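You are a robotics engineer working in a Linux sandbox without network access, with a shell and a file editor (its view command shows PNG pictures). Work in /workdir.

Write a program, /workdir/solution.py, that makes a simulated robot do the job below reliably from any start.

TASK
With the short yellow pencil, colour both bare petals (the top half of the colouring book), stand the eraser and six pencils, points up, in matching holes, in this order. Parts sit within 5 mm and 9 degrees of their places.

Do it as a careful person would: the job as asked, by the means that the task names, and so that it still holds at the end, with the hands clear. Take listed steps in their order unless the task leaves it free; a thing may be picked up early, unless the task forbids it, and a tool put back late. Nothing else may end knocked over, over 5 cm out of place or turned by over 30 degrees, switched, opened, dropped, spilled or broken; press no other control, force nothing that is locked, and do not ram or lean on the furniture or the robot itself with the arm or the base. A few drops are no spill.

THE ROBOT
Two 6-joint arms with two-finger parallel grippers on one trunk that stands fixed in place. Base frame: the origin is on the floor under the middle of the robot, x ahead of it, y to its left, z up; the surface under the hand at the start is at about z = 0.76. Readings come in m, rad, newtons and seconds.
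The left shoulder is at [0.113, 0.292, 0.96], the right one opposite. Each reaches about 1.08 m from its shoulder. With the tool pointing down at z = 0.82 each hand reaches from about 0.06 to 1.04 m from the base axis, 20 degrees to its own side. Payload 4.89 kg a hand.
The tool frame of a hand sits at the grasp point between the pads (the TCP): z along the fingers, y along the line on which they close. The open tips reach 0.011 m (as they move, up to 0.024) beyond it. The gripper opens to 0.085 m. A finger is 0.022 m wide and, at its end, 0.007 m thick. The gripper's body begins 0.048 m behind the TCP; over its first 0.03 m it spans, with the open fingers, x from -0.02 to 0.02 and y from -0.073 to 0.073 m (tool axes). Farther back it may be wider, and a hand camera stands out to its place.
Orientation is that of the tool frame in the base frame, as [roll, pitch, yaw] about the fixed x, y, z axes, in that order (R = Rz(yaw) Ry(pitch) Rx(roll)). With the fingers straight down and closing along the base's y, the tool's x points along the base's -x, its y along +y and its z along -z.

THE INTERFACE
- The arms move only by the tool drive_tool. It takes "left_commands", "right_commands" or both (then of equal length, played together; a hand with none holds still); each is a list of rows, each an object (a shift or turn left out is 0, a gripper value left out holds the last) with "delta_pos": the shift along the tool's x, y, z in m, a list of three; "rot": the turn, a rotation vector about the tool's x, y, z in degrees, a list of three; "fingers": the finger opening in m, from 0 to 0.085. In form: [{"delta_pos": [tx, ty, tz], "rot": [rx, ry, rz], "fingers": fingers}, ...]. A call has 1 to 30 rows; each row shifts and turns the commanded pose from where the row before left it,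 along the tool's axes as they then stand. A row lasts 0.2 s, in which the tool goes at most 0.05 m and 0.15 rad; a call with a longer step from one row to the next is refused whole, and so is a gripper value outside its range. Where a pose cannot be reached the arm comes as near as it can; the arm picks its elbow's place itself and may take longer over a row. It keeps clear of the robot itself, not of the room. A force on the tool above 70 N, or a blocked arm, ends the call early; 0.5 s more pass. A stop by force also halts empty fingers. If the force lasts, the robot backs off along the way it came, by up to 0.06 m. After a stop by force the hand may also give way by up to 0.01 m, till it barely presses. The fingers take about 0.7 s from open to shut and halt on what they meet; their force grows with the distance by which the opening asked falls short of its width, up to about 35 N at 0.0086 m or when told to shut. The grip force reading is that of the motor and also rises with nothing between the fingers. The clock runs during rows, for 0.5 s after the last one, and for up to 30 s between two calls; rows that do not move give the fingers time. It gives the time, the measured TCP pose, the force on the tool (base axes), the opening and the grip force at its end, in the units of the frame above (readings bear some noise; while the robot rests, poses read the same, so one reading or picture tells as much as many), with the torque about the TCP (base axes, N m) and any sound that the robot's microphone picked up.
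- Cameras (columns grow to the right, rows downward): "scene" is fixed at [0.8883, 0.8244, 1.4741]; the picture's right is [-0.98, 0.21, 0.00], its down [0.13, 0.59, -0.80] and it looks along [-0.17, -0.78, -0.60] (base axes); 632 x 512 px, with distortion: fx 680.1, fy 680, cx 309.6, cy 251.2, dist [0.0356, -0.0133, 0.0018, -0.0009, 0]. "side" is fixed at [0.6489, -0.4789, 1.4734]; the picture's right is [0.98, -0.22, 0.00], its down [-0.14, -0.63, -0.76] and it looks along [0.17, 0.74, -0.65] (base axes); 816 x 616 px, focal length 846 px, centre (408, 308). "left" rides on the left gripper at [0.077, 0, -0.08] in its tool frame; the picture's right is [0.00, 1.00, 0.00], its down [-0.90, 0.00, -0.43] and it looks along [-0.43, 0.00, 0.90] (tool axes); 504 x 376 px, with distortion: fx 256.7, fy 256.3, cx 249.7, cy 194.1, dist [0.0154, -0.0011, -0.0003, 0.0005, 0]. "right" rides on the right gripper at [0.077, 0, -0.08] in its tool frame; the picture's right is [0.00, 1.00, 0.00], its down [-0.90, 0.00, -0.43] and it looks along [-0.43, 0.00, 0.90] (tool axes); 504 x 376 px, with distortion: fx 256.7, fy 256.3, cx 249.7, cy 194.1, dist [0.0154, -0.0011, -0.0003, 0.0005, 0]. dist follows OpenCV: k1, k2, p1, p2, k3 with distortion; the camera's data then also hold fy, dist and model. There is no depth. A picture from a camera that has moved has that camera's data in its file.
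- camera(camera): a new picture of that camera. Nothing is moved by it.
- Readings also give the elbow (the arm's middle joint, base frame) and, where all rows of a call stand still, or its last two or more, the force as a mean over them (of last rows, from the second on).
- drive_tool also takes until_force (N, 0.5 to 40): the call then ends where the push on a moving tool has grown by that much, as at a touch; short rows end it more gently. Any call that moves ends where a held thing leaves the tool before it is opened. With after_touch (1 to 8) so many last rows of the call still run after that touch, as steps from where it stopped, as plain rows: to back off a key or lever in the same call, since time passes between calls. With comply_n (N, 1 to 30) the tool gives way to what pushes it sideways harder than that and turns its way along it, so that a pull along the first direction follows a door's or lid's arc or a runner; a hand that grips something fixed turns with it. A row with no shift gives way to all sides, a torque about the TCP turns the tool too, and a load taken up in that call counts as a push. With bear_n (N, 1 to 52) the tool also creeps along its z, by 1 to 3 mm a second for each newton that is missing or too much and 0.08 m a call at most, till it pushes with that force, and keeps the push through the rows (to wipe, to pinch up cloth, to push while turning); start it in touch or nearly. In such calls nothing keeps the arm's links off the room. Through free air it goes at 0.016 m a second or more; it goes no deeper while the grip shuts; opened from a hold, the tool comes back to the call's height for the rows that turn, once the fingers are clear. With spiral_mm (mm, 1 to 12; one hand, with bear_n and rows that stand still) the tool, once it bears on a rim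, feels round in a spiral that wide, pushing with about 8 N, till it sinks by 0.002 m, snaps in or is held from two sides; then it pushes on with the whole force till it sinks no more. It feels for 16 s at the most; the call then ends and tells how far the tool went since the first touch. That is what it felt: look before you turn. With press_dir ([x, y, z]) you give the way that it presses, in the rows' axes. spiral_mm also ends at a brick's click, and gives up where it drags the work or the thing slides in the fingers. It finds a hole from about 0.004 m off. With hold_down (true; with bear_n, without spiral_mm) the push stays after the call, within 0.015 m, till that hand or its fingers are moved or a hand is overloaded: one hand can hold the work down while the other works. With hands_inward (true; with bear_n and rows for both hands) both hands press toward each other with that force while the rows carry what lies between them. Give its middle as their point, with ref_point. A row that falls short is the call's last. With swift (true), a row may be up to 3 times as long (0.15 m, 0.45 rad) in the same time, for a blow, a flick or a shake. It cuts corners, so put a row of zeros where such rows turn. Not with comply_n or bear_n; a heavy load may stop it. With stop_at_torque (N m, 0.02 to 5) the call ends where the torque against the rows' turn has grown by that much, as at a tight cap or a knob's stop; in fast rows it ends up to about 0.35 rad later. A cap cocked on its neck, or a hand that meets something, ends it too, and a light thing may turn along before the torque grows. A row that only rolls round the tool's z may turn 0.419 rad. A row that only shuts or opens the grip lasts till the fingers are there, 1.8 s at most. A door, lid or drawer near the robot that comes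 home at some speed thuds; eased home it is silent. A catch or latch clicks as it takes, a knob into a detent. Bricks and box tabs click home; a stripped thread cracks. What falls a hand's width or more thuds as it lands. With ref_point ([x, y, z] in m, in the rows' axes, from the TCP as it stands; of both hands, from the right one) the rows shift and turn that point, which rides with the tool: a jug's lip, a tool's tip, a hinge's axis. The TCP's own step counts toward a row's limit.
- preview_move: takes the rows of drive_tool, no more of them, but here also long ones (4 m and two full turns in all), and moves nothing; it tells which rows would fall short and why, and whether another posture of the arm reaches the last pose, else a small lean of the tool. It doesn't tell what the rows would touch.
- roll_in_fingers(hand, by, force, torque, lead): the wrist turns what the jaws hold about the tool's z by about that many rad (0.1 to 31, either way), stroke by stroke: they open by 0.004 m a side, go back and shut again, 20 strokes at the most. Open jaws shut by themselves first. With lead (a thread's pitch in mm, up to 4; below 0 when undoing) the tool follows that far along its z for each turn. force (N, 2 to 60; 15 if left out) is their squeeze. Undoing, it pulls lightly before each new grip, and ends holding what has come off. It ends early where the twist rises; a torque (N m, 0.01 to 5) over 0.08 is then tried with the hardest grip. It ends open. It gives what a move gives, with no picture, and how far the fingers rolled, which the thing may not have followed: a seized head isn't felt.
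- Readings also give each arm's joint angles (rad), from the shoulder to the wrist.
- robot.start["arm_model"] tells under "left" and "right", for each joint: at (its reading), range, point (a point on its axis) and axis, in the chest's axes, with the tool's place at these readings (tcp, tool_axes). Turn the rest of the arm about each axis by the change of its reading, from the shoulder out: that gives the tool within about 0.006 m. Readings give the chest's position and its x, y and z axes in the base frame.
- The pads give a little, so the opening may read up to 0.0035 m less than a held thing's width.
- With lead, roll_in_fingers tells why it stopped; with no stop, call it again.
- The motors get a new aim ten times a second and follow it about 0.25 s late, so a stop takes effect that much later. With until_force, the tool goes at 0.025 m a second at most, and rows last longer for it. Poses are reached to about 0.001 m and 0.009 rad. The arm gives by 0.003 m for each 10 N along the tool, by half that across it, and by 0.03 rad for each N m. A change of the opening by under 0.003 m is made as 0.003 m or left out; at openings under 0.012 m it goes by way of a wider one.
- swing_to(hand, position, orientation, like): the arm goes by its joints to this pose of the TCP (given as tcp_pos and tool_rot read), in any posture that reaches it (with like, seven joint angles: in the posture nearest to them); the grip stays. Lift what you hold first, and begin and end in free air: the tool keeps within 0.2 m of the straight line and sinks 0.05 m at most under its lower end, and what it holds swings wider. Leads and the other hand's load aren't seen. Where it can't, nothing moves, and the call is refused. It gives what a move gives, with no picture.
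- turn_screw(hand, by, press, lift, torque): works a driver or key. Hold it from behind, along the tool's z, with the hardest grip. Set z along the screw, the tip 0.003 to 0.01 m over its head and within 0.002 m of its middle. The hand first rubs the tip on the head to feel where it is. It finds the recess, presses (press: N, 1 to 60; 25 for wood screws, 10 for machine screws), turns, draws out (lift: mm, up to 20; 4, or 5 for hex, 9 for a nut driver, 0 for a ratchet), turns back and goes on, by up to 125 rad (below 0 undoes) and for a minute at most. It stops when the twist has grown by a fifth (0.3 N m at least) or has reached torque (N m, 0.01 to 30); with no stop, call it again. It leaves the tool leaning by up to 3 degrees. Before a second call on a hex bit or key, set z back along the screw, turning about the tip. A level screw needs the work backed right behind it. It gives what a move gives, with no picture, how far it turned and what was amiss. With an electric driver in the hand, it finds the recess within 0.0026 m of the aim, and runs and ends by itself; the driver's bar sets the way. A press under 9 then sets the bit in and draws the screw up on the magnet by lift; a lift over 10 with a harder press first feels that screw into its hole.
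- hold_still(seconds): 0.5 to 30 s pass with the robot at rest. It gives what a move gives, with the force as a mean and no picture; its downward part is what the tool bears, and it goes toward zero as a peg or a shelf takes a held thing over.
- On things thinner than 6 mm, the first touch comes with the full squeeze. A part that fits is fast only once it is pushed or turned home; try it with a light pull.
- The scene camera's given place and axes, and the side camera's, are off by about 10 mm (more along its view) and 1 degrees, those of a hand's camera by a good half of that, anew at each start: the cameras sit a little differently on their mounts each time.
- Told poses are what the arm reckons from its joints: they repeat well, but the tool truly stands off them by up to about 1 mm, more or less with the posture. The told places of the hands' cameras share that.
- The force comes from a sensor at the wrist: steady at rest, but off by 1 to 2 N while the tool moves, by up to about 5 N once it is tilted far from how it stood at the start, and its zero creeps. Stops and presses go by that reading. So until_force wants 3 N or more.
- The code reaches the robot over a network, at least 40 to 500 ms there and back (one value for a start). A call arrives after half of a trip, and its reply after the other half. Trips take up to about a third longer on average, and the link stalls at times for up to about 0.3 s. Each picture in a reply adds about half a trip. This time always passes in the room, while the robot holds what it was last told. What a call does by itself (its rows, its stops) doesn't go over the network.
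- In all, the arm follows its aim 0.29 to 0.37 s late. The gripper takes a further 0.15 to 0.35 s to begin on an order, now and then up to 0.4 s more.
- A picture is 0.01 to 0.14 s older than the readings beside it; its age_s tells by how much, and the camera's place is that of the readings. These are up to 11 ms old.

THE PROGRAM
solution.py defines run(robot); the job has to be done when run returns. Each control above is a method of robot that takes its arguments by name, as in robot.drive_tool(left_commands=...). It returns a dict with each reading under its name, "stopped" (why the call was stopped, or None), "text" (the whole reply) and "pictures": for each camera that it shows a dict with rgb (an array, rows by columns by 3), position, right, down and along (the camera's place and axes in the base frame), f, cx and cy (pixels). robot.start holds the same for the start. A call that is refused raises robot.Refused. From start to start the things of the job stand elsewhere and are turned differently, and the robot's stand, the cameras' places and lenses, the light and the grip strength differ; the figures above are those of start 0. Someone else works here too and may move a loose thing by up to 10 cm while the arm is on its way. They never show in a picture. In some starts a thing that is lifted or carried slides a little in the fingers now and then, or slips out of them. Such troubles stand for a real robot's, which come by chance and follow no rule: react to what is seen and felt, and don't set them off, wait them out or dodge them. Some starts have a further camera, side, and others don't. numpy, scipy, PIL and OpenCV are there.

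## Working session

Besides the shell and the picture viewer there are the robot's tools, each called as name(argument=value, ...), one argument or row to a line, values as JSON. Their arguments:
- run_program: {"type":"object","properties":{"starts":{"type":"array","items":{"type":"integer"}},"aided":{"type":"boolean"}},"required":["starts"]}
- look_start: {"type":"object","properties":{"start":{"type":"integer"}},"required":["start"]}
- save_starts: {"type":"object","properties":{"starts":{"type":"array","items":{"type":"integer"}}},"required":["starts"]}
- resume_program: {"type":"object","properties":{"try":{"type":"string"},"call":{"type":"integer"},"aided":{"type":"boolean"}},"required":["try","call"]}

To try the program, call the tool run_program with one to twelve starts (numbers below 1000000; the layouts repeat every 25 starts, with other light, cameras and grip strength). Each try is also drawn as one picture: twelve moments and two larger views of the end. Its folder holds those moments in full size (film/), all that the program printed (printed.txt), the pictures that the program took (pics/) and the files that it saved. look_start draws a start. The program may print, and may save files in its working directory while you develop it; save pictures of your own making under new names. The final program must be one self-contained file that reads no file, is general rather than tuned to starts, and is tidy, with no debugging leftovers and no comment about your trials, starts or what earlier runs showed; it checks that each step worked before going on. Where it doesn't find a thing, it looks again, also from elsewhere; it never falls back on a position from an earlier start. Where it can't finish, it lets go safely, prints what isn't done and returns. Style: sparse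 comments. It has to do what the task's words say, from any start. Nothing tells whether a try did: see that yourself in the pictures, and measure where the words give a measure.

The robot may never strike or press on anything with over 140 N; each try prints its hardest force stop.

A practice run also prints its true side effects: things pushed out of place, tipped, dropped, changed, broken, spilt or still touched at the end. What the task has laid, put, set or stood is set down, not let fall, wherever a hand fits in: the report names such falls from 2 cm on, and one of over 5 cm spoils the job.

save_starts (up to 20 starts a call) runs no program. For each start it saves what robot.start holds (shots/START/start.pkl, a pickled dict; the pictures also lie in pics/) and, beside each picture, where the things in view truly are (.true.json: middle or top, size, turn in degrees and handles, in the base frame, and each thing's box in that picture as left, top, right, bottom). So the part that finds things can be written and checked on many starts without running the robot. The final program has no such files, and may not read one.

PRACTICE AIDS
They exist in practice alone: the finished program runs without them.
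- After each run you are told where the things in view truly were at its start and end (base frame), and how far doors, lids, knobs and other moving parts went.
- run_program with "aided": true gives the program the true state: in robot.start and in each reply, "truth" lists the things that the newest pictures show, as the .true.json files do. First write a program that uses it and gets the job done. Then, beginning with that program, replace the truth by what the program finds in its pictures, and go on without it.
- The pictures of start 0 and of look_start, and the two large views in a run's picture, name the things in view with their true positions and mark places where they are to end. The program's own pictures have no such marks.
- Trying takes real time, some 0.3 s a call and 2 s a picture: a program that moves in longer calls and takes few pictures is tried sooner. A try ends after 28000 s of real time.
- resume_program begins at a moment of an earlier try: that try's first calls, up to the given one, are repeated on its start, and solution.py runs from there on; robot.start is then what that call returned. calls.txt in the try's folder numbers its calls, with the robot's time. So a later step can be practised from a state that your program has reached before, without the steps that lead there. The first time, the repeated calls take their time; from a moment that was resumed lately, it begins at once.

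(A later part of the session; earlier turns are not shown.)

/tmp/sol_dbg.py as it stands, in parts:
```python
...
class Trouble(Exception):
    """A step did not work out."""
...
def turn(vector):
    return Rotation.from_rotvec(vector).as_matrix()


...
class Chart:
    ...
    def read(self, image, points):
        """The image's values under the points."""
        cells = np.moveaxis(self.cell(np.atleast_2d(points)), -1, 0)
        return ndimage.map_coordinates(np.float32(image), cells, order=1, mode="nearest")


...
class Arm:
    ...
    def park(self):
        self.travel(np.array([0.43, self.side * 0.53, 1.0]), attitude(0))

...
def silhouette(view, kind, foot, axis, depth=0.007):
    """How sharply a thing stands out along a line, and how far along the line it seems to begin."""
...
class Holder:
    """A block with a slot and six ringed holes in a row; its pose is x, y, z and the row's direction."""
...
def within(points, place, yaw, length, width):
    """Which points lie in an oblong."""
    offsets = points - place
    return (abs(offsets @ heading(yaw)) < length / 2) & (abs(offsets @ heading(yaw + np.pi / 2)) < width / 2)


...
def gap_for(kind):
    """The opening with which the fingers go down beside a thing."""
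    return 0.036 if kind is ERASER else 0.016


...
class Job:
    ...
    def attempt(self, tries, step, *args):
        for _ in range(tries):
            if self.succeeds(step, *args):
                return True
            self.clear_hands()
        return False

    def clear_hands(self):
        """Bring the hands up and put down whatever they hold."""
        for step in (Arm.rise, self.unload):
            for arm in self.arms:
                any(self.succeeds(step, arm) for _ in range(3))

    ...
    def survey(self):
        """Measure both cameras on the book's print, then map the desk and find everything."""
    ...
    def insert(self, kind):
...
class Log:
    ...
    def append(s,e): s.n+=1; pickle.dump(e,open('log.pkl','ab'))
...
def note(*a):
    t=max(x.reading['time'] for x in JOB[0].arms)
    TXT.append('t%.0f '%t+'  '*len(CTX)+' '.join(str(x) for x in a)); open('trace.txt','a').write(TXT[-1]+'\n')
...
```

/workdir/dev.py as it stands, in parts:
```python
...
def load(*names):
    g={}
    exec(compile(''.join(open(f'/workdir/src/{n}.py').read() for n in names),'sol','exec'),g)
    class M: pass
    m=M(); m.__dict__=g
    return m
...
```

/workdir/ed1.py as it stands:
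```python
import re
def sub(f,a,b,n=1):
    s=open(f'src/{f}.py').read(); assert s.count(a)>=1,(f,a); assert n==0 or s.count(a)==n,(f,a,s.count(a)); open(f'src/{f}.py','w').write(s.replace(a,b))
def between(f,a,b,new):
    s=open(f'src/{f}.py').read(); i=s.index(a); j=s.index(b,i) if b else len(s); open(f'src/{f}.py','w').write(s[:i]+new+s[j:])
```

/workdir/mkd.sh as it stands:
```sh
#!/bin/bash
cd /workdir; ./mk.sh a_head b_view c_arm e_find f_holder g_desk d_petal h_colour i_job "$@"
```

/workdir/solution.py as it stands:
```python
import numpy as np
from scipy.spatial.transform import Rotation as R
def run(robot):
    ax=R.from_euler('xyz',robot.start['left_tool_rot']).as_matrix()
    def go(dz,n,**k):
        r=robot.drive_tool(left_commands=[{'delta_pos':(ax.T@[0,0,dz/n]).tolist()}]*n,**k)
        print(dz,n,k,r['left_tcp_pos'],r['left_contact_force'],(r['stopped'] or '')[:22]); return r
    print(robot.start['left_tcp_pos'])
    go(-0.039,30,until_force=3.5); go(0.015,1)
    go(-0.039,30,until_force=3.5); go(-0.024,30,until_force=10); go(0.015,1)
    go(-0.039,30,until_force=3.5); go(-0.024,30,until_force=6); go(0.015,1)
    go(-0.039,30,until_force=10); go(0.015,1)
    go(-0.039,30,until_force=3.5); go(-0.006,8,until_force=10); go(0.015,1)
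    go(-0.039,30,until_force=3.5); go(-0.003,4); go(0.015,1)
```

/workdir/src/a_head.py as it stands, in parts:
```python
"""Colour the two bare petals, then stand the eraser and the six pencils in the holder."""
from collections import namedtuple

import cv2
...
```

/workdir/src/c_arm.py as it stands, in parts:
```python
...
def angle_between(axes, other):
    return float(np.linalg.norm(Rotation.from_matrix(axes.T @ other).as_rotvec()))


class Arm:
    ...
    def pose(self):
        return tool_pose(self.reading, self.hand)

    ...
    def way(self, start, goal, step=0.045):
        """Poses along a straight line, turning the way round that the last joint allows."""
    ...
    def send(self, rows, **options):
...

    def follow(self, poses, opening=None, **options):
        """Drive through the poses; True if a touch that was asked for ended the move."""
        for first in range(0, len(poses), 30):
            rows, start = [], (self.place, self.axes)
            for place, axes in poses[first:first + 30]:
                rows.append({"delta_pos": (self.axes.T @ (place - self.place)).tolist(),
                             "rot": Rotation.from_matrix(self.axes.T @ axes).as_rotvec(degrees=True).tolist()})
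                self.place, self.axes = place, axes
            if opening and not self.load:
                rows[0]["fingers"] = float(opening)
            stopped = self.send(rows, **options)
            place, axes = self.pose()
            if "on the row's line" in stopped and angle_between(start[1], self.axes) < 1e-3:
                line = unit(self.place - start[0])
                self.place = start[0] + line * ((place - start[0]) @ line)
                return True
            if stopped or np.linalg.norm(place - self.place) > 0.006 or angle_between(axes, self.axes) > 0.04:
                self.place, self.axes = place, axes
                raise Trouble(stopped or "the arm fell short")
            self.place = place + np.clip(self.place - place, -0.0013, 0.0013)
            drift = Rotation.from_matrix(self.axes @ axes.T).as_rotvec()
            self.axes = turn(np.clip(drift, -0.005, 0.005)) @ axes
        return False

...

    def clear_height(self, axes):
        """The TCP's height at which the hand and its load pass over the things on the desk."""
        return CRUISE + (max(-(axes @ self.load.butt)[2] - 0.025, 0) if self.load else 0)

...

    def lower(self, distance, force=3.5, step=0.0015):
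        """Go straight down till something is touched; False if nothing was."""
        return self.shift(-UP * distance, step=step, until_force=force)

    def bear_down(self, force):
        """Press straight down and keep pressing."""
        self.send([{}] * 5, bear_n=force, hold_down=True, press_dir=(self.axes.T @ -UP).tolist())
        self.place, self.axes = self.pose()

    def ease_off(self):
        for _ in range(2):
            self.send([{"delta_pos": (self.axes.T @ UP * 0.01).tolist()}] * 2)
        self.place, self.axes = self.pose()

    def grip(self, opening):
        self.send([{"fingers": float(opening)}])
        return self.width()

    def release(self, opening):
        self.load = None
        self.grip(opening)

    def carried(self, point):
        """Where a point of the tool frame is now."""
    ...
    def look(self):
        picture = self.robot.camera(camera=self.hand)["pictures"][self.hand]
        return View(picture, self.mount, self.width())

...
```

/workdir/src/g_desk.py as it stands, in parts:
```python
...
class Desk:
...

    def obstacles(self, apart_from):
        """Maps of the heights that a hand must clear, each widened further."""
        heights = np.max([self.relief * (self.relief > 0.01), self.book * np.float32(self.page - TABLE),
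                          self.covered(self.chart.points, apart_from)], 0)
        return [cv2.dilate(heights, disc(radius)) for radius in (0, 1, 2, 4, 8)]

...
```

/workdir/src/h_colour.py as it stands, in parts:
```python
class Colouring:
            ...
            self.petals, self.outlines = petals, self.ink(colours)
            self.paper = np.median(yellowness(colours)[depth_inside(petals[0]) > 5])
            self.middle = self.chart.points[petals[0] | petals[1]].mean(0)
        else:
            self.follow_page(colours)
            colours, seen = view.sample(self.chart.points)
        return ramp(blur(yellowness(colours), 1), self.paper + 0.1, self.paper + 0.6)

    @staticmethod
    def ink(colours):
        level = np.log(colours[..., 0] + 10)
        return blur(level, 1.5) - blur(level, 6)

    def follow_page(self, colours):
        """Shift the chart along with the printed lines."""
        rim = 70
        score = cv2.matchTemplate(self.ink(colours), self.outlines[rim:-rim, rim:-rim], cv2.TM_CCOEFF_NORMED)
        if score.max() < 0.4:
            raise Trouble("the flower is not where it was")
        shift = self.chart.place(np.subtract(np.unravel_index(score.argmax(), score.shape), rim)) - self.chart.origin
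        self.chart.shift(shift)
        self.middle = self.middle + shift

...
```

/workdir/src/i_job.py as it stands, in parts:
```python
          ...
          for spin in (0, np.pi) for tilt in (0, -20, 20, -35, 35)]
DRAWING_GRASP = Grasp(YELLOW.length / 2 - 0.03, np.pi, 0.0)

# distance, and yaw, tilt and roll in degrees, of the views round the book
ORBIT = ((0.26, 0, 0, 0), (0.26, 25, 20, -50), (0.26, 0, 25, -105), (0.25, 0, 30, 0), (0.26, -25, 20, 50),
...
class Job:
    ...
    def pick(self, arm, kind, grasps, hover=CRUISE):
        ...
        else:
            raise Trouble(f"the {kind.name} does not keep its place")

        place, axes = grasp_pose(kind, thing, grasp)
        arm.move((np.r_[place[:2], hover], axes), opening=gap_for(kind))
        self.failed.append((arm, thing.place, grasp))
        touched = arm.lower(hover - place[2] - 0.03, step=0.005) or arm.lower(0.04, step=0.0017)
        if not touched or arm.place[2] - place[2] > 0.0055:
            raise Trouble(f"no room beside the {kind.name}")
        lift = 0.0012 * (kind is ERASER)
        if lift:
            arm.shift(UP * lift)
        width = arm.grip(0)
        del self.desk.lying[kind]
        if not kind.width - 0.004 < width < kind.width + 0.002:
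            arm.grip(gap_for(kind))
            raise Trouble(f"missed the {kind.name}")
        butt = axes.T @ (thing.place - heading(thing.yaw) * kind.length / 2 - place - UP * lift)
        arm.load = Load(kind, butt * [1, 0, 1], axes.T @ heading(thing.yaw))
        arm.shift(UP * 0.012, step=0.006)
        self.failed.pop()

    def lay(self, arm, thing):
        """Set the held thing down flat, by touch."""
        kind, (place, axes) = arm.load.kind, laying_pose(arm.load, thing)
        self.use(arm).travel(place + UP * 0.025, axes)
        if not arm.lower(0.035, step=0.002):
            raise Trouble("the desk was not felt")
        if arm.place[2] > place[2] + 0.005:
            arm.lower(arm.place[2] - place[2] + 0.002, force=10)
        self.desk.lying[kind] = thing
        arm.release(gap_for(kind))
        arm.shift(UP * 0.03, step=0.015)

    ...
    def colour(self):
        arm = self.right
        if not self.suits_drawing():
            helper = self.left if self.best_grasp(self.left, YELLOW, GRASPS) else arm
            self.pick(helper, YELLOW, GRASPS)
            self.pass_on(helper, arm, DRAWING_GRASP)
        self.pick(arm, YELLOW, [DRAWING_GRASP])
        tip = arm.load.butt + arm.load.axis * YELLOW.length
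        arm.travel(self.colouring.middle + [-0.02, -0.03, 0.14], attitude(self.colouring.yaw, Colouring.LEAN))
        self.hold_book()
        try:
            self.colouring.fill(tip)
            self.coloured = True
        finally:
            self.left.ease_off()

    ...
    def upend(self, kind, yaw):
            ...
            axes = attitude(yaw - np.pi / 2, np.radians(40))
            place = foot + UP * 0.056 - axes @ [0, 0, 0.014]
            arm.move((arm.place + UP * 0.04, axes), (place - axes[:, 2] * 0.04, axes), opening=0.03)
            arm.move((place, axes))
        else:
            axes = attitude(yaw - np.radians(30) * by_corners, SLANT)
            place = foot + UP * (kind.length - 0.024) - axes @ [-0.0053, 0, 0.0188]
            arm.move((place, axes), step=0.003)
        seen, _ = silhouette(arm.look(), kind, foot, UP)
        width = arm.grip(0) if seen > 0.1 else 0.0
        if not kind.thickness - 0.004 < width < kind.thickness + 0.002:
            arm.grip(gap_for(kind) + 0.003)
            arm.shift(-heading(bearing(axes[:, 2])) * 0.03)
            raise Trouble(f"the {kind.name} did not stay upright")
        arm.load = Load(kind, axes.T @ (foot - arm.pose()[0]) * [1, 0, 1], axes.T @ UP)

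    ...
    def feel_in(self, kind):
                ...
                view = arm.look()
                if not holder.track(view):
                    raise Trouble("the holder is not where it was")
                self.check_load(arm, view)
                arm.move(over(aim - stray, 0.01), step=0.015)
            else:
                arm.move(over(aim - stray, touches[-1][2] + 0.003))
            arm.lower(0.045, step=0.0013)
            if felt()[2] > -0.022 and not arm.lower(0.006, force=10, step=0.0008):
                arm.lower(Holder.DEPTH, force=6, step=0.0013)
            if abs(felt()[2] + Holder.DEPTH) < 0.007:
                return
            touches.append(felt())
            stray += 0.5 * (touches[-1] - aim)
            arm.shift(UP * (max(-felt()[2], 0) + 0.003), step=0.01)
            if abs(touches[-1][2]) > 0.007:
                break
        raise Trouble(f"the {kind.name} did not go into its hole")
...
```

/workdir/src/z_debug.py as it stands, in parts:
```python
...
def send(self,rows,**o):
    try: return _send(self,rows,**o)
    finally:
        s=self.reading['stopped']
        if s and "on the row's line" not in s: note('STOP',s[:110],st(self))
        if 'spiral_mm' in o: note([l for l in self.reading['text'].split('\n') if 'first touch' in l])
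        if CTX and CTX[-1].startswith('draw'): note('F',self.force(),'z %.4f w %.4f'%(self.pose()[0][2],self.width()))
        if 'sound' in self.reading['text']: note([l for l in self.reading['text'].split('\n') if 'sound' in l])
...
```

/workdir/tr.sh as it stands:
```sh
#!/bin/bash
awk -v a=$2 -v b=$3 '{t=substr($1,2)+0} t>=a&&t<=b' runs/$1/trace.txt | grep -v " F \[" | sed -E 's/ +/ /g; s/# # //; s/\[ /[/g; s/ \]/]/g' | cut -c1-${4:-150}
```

```bash
cd /workdir && for s in 28 30 32 33 35 38 45 49; do echo == $s; awk '/> pick right yellow/{buf=""} /> hold_book/{print buf; exit} /TRUE|spot yellow|grip right|lower right 0.04/{buf=buf "\n" $0}' runs/019_start$s/trace.txt | sed -E 's/ +/ /g' | awk 'NR==2||NR>3' | cut -c1-100 | grep -v lower;  grep -E "gaps" runs/019_start$s/trace.txt | tail -1 | sed -E 's/ +/ /g'; grep measure_mount runs/019_start$s/trace.txt | head -1 | sed -E 's/.*\(1[0-9], //'; done
```

```text
== 28
t112 TRUE [0.843, 0.011, 0.763] yaw -93.0 tilt 0 [0.76, 0.767] view 30
t112 spot yellow # # -> True ([0.8432 0.0113 0.7635],-1.5818,0.5440)
t124 grip right 0 -> 0.0080 at [ 0.8436 -0.0035 0.7845] F[ 0.7 1.4 -0.2] w0.0080
t218 gaps [0.002, 0.021] [ 0.0291 -0.0004 0.0216]
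array([-0.0076,  0.0029,  0.0038, -0.0094, -0.007 , -0.0039]))
== 30
t110 TRUE [0.675, -0.051, 0.763] yaw -75.0 tilt 0 [0.76, 0.767] view 30
t110 spot yellow # # -> True ([ 0.6746 -0.0523 0.7635],-1.3214,1.1871)
t122 grip right 0 -> 0.0082 at [ 0.6784 -0.0659 0.7849] F[-0.4 0.3 0.8] w0.0082
t340 gaps [0.006, 0.01] [ 0.0296 -0.0011 0.0221]
array([-0.0119,  0.0022,  0.0067, -0.002 , -0.0024, -0.0008]))
== 32
t156 TRUE [0.512, 0.026, 0.763] yaw -40.0 tilt 0 [0.76, 0.767] view 31
t156 spot yellow # # -> True ([0.5124 0.0248 0.7635],-0.6930,1.2952)
t170 grip right 0 -> 0.0080 at [0.5238 0.0153 0.7841] F[-0.6 0.4 0.4] w0.0080
t373 gaps [0.008, 0.02] [ 0.0273 -0.0005 0.0216]
array([ 0.0007,  0.0028,  0.0043, -0.0144,  0.0082, -0.0011]))
== 33
t178 TRUE [0.579, -0.268, 0.763] yaw 50.0 tilt 0 [0.76, 0.767] view 31
t178 spot yellow # # -> True ([ 0.5796 -0.2685 0.7635],0.8748,1.3026)
t192 grip right 0 -> 0.0080 at [ 0.5889 -0.2587 0.7841] F[ 0.3 -0.5 0.5] w0.0080
t311 gaps [0.015, 0.025] [ 0.0289 -0.0007 0.0229]
array([ 0.01  , -0.0012, -0.0133, -0.0061,  0.0024,  0.0071]))
== 35
t172 TRUE [0.602, 0.157, 0.763] yaw -5.0 tilt 0 [0.76, 0.767] view 31
t172 spot yellow # # -> True ([0.602 0.1565 0.7635],-0.0877,1.3243)
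t186 grip right 0 -> 0.0080 at [0.6158 0.1549 0.7841] F[-0.2 -0.4 0.2] w0.0080
t369 gaps [0.027, 0.017] [ 0.0296 -0.0012 0.0213]
array([-0.0028, -0.0046, -0.0007, -0.0012,  0.0049, -0.0016]))
== 38
t126 TRUE [0.716, -0.175, 0.768] yaw 24.0 tilt 0 [0.765, 0.772] view 30
t126 spot yellow # # -> True ([ 0.7164 -0.174 0.7678],0.4219,1.0444)
t138 grip right 0 -> 0.0081 at [ 0.7289 -0.1682 0.789 ] F[ 1.1 -0.2 0.3] w0.0081
t324 gaps [0.036, 0.028] [0.0278 0.0007 0.0225]
array([-0.0104,  0.    ,  0.0093, -0.0024, -0.0062, -0.0003]))
== 45
t166 TRUE [0.553, -0.173, 0.763] yaw 75.0 tilt 60 [0.758, 0.769] view 31
t166 spot yellow # # -> True ([ 0.5522 -0.1716 0.7635],1.3214,1.2935)
t179 grip right 0 -> 0.0080 at [ 0.556 -0.1583 0.7842] F[-0.1 0.2 0.2] w0.0080
t290 gaps [0.014, 0.015] [0.0285 0.0008 0.0216]
array([-0.0084,  0.0011,  0.0052, -0.0071,  0.0031,  0.0002]))
== 49
t150 TRUE [0.574, -0.103, 0.763] yaw 71.0 tilt 0 [0.76, 0.767] view 31
t150 spot yellow # # -> True ([ 0.5742 -0.1013 0.7635],1.2566,1.2794)
t163 grip right 0 -> 0.0080 at [ 0.5791 -0.0879 0.7845] F[-0.6 0.1 0.6] w0.0080
t321 gaps [0.011, 0.006] [0.0273 0.0002 0.0221]
array([-0.0017, -0.0051,  0.0065, -0.0108,  0.0033,  0.0065]))
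```

```bash
cd /workdir && ./tr.sh 019_start28 826 930 200 | grep -E "PROBE|track|TRUE|silh|grip" | sed -E 's/lower left (0.[0-9]+) -> (True|False) at .* (F\[[^]]*\]).*PROBE/\1 \2 \3/' | cut -c1-110
```

```text
t832 grip left 0 -> 0.0080 at [0.5208 0.1425 0.7852] F[0.2 -0.8 2.9] w0.0080
t836 TRUE [0.502, 0.161, 0.845] yaw -111.0 tilt 90 [0.801, 0.889] view 88
t836 silhouette red [0.5019 0.1603 0.8003] [0.0024 -0.0054 1.] 0.0070 -> (1.7853,0.0004) 
t843 grip left 0.0190 -> 0.0196 at [0.486 0.1743 0.8309] F[-0.4 0.4 -1.4] w0.0196
t845 TRUE [0.502, 0.16, 0.804] yaw -98.0 tilt 90 [0.76, 0.848] view 89
t845 silhouette red [0.5023 0.1607 0.7593] [0. 0. 1.] -> (1.8703,-0.0092) 
t846 grip left 0 -> 0.0071 at [0.4958 0.176 0.8327] F[-2.4 0.3 -2.3] w0.0071
t851 TRUE [0.91, 0.076, 0.877] yaw -179.0 tilt 91 [0.833, 0.921] view 90
t851 track -> True (array([0.9107, 0.0335, 0.7982, 1.5656]), np.float64(0.55), array([0.8, 1. , 0.7, 0.7, 1. ,
t851 silhouette red [0.9106 0.0758 0.8333] [-0.0052 -0.0011 1.] 0.0070 -> (1.5920,0.0000) 
t855 0.0450 True F[-0.9 -0.1 0.2] [-0.6 0.3 0.1]
t857 0.0060 False F[-1.9 0.3 9.1] [-0.4 0.4 0.1]
t858 0.0280 True F[-0.5 -0.2 -0.1] [-0.4 0.3 -0.]
t862 0.0450 True F[-1. 1.4 -0.6] [-0.6 -0.7 -0.1]
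t864 0.0060 True F[-0.8 0.2 -1.] [-0.5 -0.7 -0.1]
t868 0.0450 True F[-0.9 0.2 -0.3] [0.3 0. -0.2]
t871 0.0060 True F[-1. 0.1 -0.9] [0.5 -0.2 -0.2]
t874 0.0450 True F[-0.3 -0.1 0.] [0.2 1. -0.2]
t877 0.0060 True F[-0.2 -0.6 -0.4] [0. 0.9 -0.1]
t880 0.0450 True F[-0.9 -0.1 -0.6] [0.1 -0.3 -0.3]
t883 0.0060 True F[-0.9 -0.2 0.] [-0. -0.1 -0.1]
t886 0.0450 True F[-0.4 -0.4 -0.2] [0.8 0.9 -0.3]
t889 0.0060 True F[0. -0.1 0.2] [0.8 0.8 -0.3]
t892 0.0450 True F[-0.6 0.6 -0.6] [0.5 -1.2 -0.3]
t895 0.0060 True F[-0.4 0.3 -1.] [0.3 -1.3 -0.1]
t898 0.0450 True F[-0.7 -0.6 -0.5] [0.9 -0.6 -0.1]
t901 0.0060 True F[-0.7 0. -0.2] [1.3 -0.7 -0.2]
t902 TRUE [0.908, 0.078, 0.877] yaw -38.0 tilt 88 [0.833, 0.921] view 91
t902 track -> True (array([0.9113, 0.0328, 0.7982, 1.5646]), np.float64(0.59), array([0.9, 1. , 0.6, 0.8, 1. ,
t902 silhouette red [0.9088 0.0772 0.8322] [0.0083 -0.001 1.] 0.0080 -> (1.6919,0.0000) 
t907 0.0450 True F[-0.4 -0.4 0.1] [-0.6 0.6 0.]
t909 0.0060 True F[-1. -0.2 0.8] [-1.1 0.6 0.]
t913 0.0450 True F[-0.7 -0.7 -0.9] [2.1 -1. -1.7]
t915 0.0060 False F[-2. -1.7 -2.] [1.6 -0.3 -7.5]
t920 0.0280 True F[-1.3 -0.9 -0.6] [1.7 -0.3 -29.1]
t922 grip left 0.0120 -> 0.0120 at [0.9002 0.0853 0.8427] F[-0.8 -0.3 -1.2] w0.0120
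t923 TRUE [0.912, 0.077, 0.814] yaw 116.0 tilt 90 [0.77, 0.858] view 92
t923 silhouette red [0.9116 0.0761 0.7982] [0. 0. 1.] -> (0.7466,-0.0024) 
t927 TRUE [0.569, -0.209, 0.763] yaw -179.0 tilt 0 [0.76, 0.767] view 93
```

```bash
cd /workdir && cat > /tmp/e.py <<'EOF'
import sys; sys.path.insert(0,'/workdir')
from ed1 import *
between('c_arm','    def follow(self','    def clear_height','''    def follow(self, poses, opening=None):
        """Drive through the poses."""
        for first in range(0, len(poses), 30):
            rows = []
            for place, axes in poses[first:first + 30]:
                rows.append({"delta_pos": (self.axes.T @ (place - self.place)).tolist(),
                             "rot": Rotation.from_matrix(self.axes.T @ axes).as_rotvec(degrees=True).tolist()})
                self.place, self.axes = place, axes
            if opening and not self.load:
                rows[0]["fingers"] = float(opening)
            stopped = self.send(rows)
            place, axes = self.pose()
            if stopped or np.linalg.norm(place - self.place) > 0.006 or angle_between(axes, self.axes) > 0.04:
                self.place, self.axes = place, axes
                raise Trouble(stopped or "the arm fell short")
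            self.place = place + np.clip(self.place - place, -0.0013, 0.0013)
            drift = Rotation.from_matrix(self.axes @ axes.T).as_rotvec()
            self.axes = turn(np.clip(drift, -0.005, 0.005)) @ axes

    def move(self, *goals, opening=None, step=0.045):
        """Go in straight lines through the goals, each a place and axes."""
        poses = [(self.place, self.axes)]
        for place, axes in goals:
            poses += self.way(poses[-1], (np.asarray(place, float), axes), step)
        self.follow(poses[1:], opening)

    def shift(self, offset, step=0.045):
        self.move((self.place + offset, self.axes), step=step)

''')
between('c_arm','    def lower(self','    def bear_down','''    def lower(self, distance, force=3.5, step=0.0015):
        """Go straight down till something is touched, and rest lightly on it; False if nothing was."""
        count = max(int(np.ceil(distance / step - 1e-6)), 1)
        for first in range(0, count, 30):
            rows = [self.upward(-distance / count)] * min(count - first, 30)
            self.place = self.place - UP * distance * len(rows) / count
            stopped = self.send(rows, until_force=force)
            touch = re.search(r"row (\\d+).*on the row's line", stopped)
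            lag = self.pose()[0][2] - self.place[2]
            if stopped and not touch:
                raise Trouble(stopped)
            if touch or lag > 0.003:
                # only a stop within the rows takes the push back by itself
                if not touch or int(touch[1]) > len(rows):
                    self.send([self.upward(np.clip(lag, -0.02, 0.02))])
                self.place = self.place + UP * lag
                return True
        return False

    def upward(self, distance):
        return {"delta_pos": (self.axes.T @ UP * distance).tolist()}

''')
sub('c_arm','self.send([{"delta_pos": (self.axes.T @ UP * 0.01).tolist()}] * 2)','self.send([self.upward(0.01)] * 2)')
sub('a_head','from collections import namedtuple\n','import re\nfrom collections import namedtuple\n')
sub('i_job','''not arm.lower(0.006, force=10, step=0.0008):
                arm.lower(Holder.DEPTH, force=6, step=0.0013)''','''not arm.lower(0.02, force=9, step=0.0008):
                arm.lower(0.018, force=5, step=0.001)''')
sub('i_job','''            raise Trouble(f"no room beside the {kind.name}")
''','''            self.desk.shun(thing.place)
            raise Trouble(f"no room beside the {kind.name}")
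''')
sub('i_job','''            arm.grip(gap_for(kind))
            raise Trouble(f"missed the {kind.name}")
''','''            arm.grip(gap_for(kind))
            if kind is ERASER and abs(width - kind.thickness) < 0.003:
                self.tip_over(arm)
            self.desk.shun(thing.place)
            raise Trouble(f"missed the {kind.name}")
''')
sub('i_job','''    def lay(self, arm, thing):''','''    @staticmethod
    def tip_over(arm):
        """Ease the eraser, which lies on its edge between the open fingers, onto its face."""
        arm.shift(UP * 0.015)
        arm.shift(arm.axes[:, 1] * 0.028, step=0.002)

    def lay(self, arm, thing):''')
sub('i_job','''        seen, _ = silhouette(arm.look(), kind, foot, UP)
        width = arm.grip(0) if seen > 0.1 else 0.0
        if not kind.thickness - 0.004 < width < kind.thickness + 0.002:''','''        if not kind.thickness - 0.004 < arm.grip(0) < kind.thickness + 0.002:''')
sub('g_desk','''    def obstacles(self''','''    def shun(self, place):
        """Keep a place where something went wrong from counting as bare."""
        self.clutter |= within(self.chart.points, place, 0.0, 0.05, 0.05)

    def obstacles(self''')
sub('i_job','tip = arm.load.butt + arm.load.axis * YELLOW.length\n','tip = arm.load.butt + arm.load.axis * YELLOW.length + WORN_POINT\n')
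sub('i_job','''DRAWING_GRASP = Grasp(YELLOW.length / 2 - 0.03, np.pi, 0.0)
''','''DRAWING_GRASP = Grasp(YELLOW.length / 2 - 0.03, np.pi, 0.0)
WORN_POINT = np.array([-0.0015, 0.0, 0.001])  # a rounded lead touches short of its axis' end
''')
sub('z_debug',"if s and \"on the row's line\" not in s: note('STOP',s[:110],st(self))","if s and (\"on the row's line\" not in s or int(s.split('row ')[1].split()[0])>len(rows)): note('STOP',len(rows),s[:70],st(self))")
EOF
python /tmp/e.py && grep -n "until_force\|step=" src/h_colour.py src/c_arm.py && ./mkd.sh z_debug && python -c "import ast;ast.parse(open('solution.py').read())"; cat mk.sh; python -m pyflakes solution.py 2>&1 | head
```

```text
src/h_colour.py:58:        if not arm.lower(0.018, force=3, step=0.0008):
src/c_arm.py:70:    def way(self, start, goal, step=0.045):
src/c_arm.py:113:    def move(self, *goals, opening=None, step=0.045):
src/c_arm.py:120:    def shift(self, offset, step=0.045):
src/c_arm.py:121:        self.move((self.place + offset, self.axes), step=step)
src/c_arm.py:142:    def lower(self, distance, force=3.5, step=0.0015):
src/c_arm.py:148:            stopped = self.send(rows, until_force=force)
#!/bin/bash
cd /workdir/src; cat $(for n in "$@"; do echo $n.py; done) > ../solution.py; python -m py_compile ../solution.py
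python3.13: No module named pyflakes
```

```bash
cd /workdir && grep -E " 33[3-9]\.| 34[0-1]\." runs/019_start28/calls.txt; cat > src/z_resume.py <<'EOF'
def run(robot):
    st = pickle.load(open('/workdir/runs/019_start28/end.pkl','rb'))['start']
    class R:
        start = st; Refused = robot.Refused; drive_tool = staticmethod(robot.drive_tool); camera = staticmethod(robot.camera)
    job = JOB[0] = Job(R)
    for a in job.arms: a.reading = robot.start; a.place, a.axes = a.pose()
    job.coloured = True
    job.clear_hands(); job.survey(); job.attempt(6, job.stow, ERASER); job.left.park()
EOF
./mkd.sh z_debug z_resume
```

```text
179 333.9 s drive_tool
180 335.0 s drive_tool
181 336.1 s drive_tool
182 338.0 s drive_tool
183 338.0 s camera
184 339.8 s drive_tool
```

resume_program(
  try="019_start28",
  call=180,
)

```text
start 28: the program ran to its end; ended at 579 s after 147 calls; force stops 0; side effects: none; picture: runs/022_start28/film.png
truly, at the start (base frame, m): short yellow pencil middle [0.843, 0.011, 0.763], turned -93.0 degrees; top half of the colouring book middle [0.796, -0.181, 0.764], turned to -0.0 degrees (shut 0.0, open 178.0); white eraser middle [0.797, 0.11, 0.766], turned -120.0 degrees; short red pencil middle [0.706, 0.079, 0.763], turned 180.0 degrees; short green pencil middle [0.733, 0.007, 0.763], turned -148.0 degrees; short blue pencil middle [0.603, -0.097, 0.763], turned 151.0 degrees; short grey pencil middle [0.694, 0.114, 0.763], turned 0.0 degrees; worn orange pencil middle [0.548, 0.027, 0.763], turned -80.0 degrees; pencil tin lid middle [0.723, 0.24, 0.778], turned to -0.0 degrees (shut 0.0, open 112.0); blue pencil tin middle [0.725, 0.24, 0.768], turned -90.0 degrees; rubber stamp middle [0.71,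 0.44, 0.798], turned -82.0 degrees; colouring book middle [0.794, -0.164, 0.761], turned -90.0 degrees; pearl hair pin middle [0.782, -0.311, 0.763], turned -90.0 degrees; red fabric rose middle [0.832, -0.339, 0.783], turned -90.0 degrees; pearl hair pin middle [0.693, -0.402, 0.763], turned -20.0 degrees; white rose arrangement middle [0.877, -0.101, 0.807], turned -90.0 degrees
truly, at the end (base frame, m): short yellow pencil middle [0.569, -0.209, 0.763], turned -179.0 degrees; top half of the colouring book middle [0.796, -0.181, 0.764], turned to -0.0 degrees (shut 0.0, open 178.0); white eraser middle [0.912, -0.027, 0.801], turned -83.0 degrees; short red pencil middle [0.706, 0.079, 0.763], turned 180.0 degrees; short green pencil middle [0.733, 0.007, 0.763], turned -148.0 degrees; short blue pencil middle [0.603, -0.097, 0.763], turned 151.0 degrees; short grey pencil middle [0.694, 0.114, 0.763], turned 0.0 degrees; worn orange pencil middle [0.548, 0.027, 0.763], turned -80.0 degrees; sharpener switch middle [0.742, -0.522, 0.87], slid to 0.0 (shut 0.0, open 0.016); electric pencil sharpener middle [0.715, -0.53, 0.812], turned -90.0 degrees; shavings drawer middle [0.697, -0.53, 0.784], slid to 0.0 (shut 0.0, open 0.042); rubber stamp middle [0.71, 0.44, 0.798], turned -82.0 degrees; pearl hair pin middle [0.693, -0.402, 0.763], turned -20.0 degrees
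truly, parts that move: top half of the colouring book turns from 0 (shut) to 178 (open) degrees: -0 at the start, -0 to -0 on the way, -0 at the end; pencil tin lid turns from 0 (shut) to 112 (open) degrees: -0 at the start, -0 to -0 on the way, -0 at the end; sharpener switch slides from 0 (shut) to 16 (open) mm: 0 at the start, 0 to 0 on the way, 0 at the end; shavings drawer slides from 0 (shut) to 42 (open) mm: 0 at the start, 0 to 0 on the way, 0 at the end
t458 PRINT stow: missed the eraser
```

```bash
cd /workdir && ./tr.sh 022_start28 440 600 130 | grep -v "choose_stage\|best_grasp" | head -50; ./mkd.sh z_debug
```

```text
t440 spot sleeve -> True ([0.5124 0.1624 0.766],0.2862,0.7376)
t440 spot sleeve -> True ([0.512 0.1634 0.766],0.3359,0.7443)
t445 lower left 0.0845 -> False at [0.5252 0.1668 0.8145] F[0.3 -0.2 0.3] w0.0368
t450 lower left 0.0400 -> True at [0.5248 0.1667 0.7853] F[0.6 -0.4 1.8] w0.0368
t452 grip left 0 -> 0.0104 at [0.5246 0.1668 0.7866] F[0.3 0.4 1.9] w0.0104
t454 grip left 0.0360 -> 0.0368 at [0.5246 0.1668 0.7866] F[0.4 -0.1 0.7] w0.0368
t458 PRINT stow: missed the eraser
t462 spot sleeve -> True ([0.4998 0.1759 0.766],0.4109,1.3944)
t462 spot sleeve -> True ([0.5003 0.1762 0.766],0.4189,1.4087)
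t462 > pick left sleeve .
t464 spot sleeve -> True ([0.4996 0.177 0.766],0.4439,1.4624)
t464 spot sleeve -> True ([0.4994 0.1769 0.766],0.4329,1.4750)
t470 lower left 0.0869 -> False at [0.5004 0.1763 0.8134] F[-0.7 -0.7 0.4] w0.0360
t475 lower left 0.0400 -> True at [0.5 0.1763 0.783] F[-0.7 0.1 1.7] w0.0360
t477 grip left 0 -> 0.0211 at [0.4999 0.1762 0.7841] F[-0.5 -0.4 0.8] w0.0211
t478 > lay left ([0.4725 -0.0622 0.766],-0.0780,1.0000)
t485 lower left 0.0350 -> True at [0.4732 -0.0626 0.7844] F[0.6 -0.5 2.] w0.0209 butt [0.4423 -0.0601 0.766]
t486 grip left 0.0360 -> 0.0360 at [0.4732 -0.0626 0.7843] F[0.4 -0.7 1.3] w0.0360
t488 > upend sleeve -0.0780
t488 > pick left sleeve . 0.8500
t491 spot sleeve -> True ([0.4706 -0.0625 0.766],-0.0767,1.4714)
t491 spot sleeve -> True ([0.4712 -0.0624 0.766],-0.0797,1.4834)
t495 lower left 0.0359 -> False at [0.4981 -0.0656 0.8134] F[-1.6 -0.1 1.8] w0.0364
t500 lower left 0.0400 -> True at [0.4983 -0.0654 0.7839] F[-1.3 -0.2 2.8] w0.0364
t502 grip left 0 -> 0.0211 at [0.4982 -0.0655 0.7852] F[-0.5 -0.1 1.8] w0.0211
t507 silhouette sleeve [0.4727 -0.0629 0.8011] [-0.0013 0.0041 1.] 0.0120 -> (1.7018,0.0012) 
t512 lower left 0.0250 -> True at [0.4538 -0.0614 0.8166] F[1.5 -0.1 0.6] w0.0211 butt [0.473 -0.0631 0.759]
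t514 grip left 0.0390 -> 0.0392 at [0.4538 -0.0614 0.8166] F[1.3 0. 0.4] w0.0392
t522 grip left 0 -> 0.0104 at [0.4739 -0.0551 0.8252] F[-3. 0.2 -0.9] w0.0104
t522 > insert sleeve
t528 track -> True (array([0.9108, 0.0323, 0.7982, 1.5701]), np.float64(0.69), array([0.9, 1. , 1. , 1. , 1. , 1.], dtype=float32)
t528 silhouette sleeve [0.9117 -0.0286 0.8341] [-0.0018 0.0043 1.] 0.0230 -> (1.4543,0.0008) 
t532 lower left 0.0450 -> True at [0.903 -0.0283 0.8632] F[2.1 -0.2 0.5] w0.0104 butt [0.911 -0.0286 0.797] PROBE [0.3 -1.2 -1.1]
t534 lower left 0.0200 -> True at [0.9028 -0.0284 0.8632] F[1. -0.4 1.3] w0.0104 butt [0.9108 -0.0287 0.797] PROBE [0.1 -1.3 -1.1]
t538 lower left 0.0450 -> True at [0.9032 -0.0276 0.8623] F[0. -0.2 1.] w0.0104 butt [0.9111 -0.0278 0.7961] PROBE [0.4 -0.3 -2.1]
t540 lower left 0.0200 -> True at [0.9032 -0.0278 0.8623] F[0.6 -0.2 1.5] w0.0104 butt [0.9112 -0.028 0.7961] PROBE [0.5 -0.5 -2.]
t544 lower left 0.0450 -> True at [0.9033 -0.0277 0.8621] F[0.8 -0.9 0.5] w0.0104 butt [0.9113 -0.0281 0.7959] PROBE [0.6 -0.7 -2.
t546 lower left 0.0200 -> True at [0.9031 -0.0278 0.8621] F[0.8 -0.9 1.1] w0.0104 butt [0.9111 -0.0281 0.7959] PROBE [0.4 -0.7 -2.
t550 lower left 0.0450 -> True at [0.903 -0.0269 0.8621] F[1. -0.5 0.4] w0.0104 butt [0.911 -0.0271 0.7959] PROBE [0.3 0.4 -2.2]
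t552 lower left 0.0200 -> True at [0.9028 -0.0269 0.8621] F[0.7 -0.4 0.9] w0.0104 butt [0.9108 -0.0271 0.7959] PROBE [0.1 0.4 -2.2
t556 lower left 0.0450 -> True at [0.9029 -0.0271 0.862] F[1. -0.2 0.4] w0.0104 butt [0.9109 -0.0273 0.7958] PROBE [0.2 0.1 -2.3]
t558 lower left 0.0200 -> True at [0.9026 -0.0272 0.862] F[1.5 -0.2 0.6] w0.0104 butt [0.9109 -0.0274 0.7959] PROBE [0.2 -0. -2.3]
t561 lower left 0.0450 -> True at [0.9023 -0.0272 0.8631] F[0.7 -0.3 0.5] w0.0104 butt [0.9106 -0.0274 0.797] PROBE [-0.1 -0. -1.2
t564 lower left 0.0200 -> True at [0.9022 -0.0273 0.8631] F[1.9 -0.9 0.7] w0.0104 butt [0.9105 -0.0275 0.797] PROBE [-0.2 -0.1 -1.
t572 lower left 0.0450 -> True at [0.9046 -0.0269 0.8355] F[1.8 -0.4 0.6] w0.0104 butt [0.9129 -0.0271 0.7694] PROBE [2.2 0.4 -28.
t573 grip left 0.0220 -> 0.0224 at [0.9046 -0.0269 0.8355] F[1.4 -0.4 0.1] w0.0224
t574 silhouette sleeve [0.9107 -0.0274 0.7982] [0. 0. 1.] -> (0.9532,0.0080) 
```

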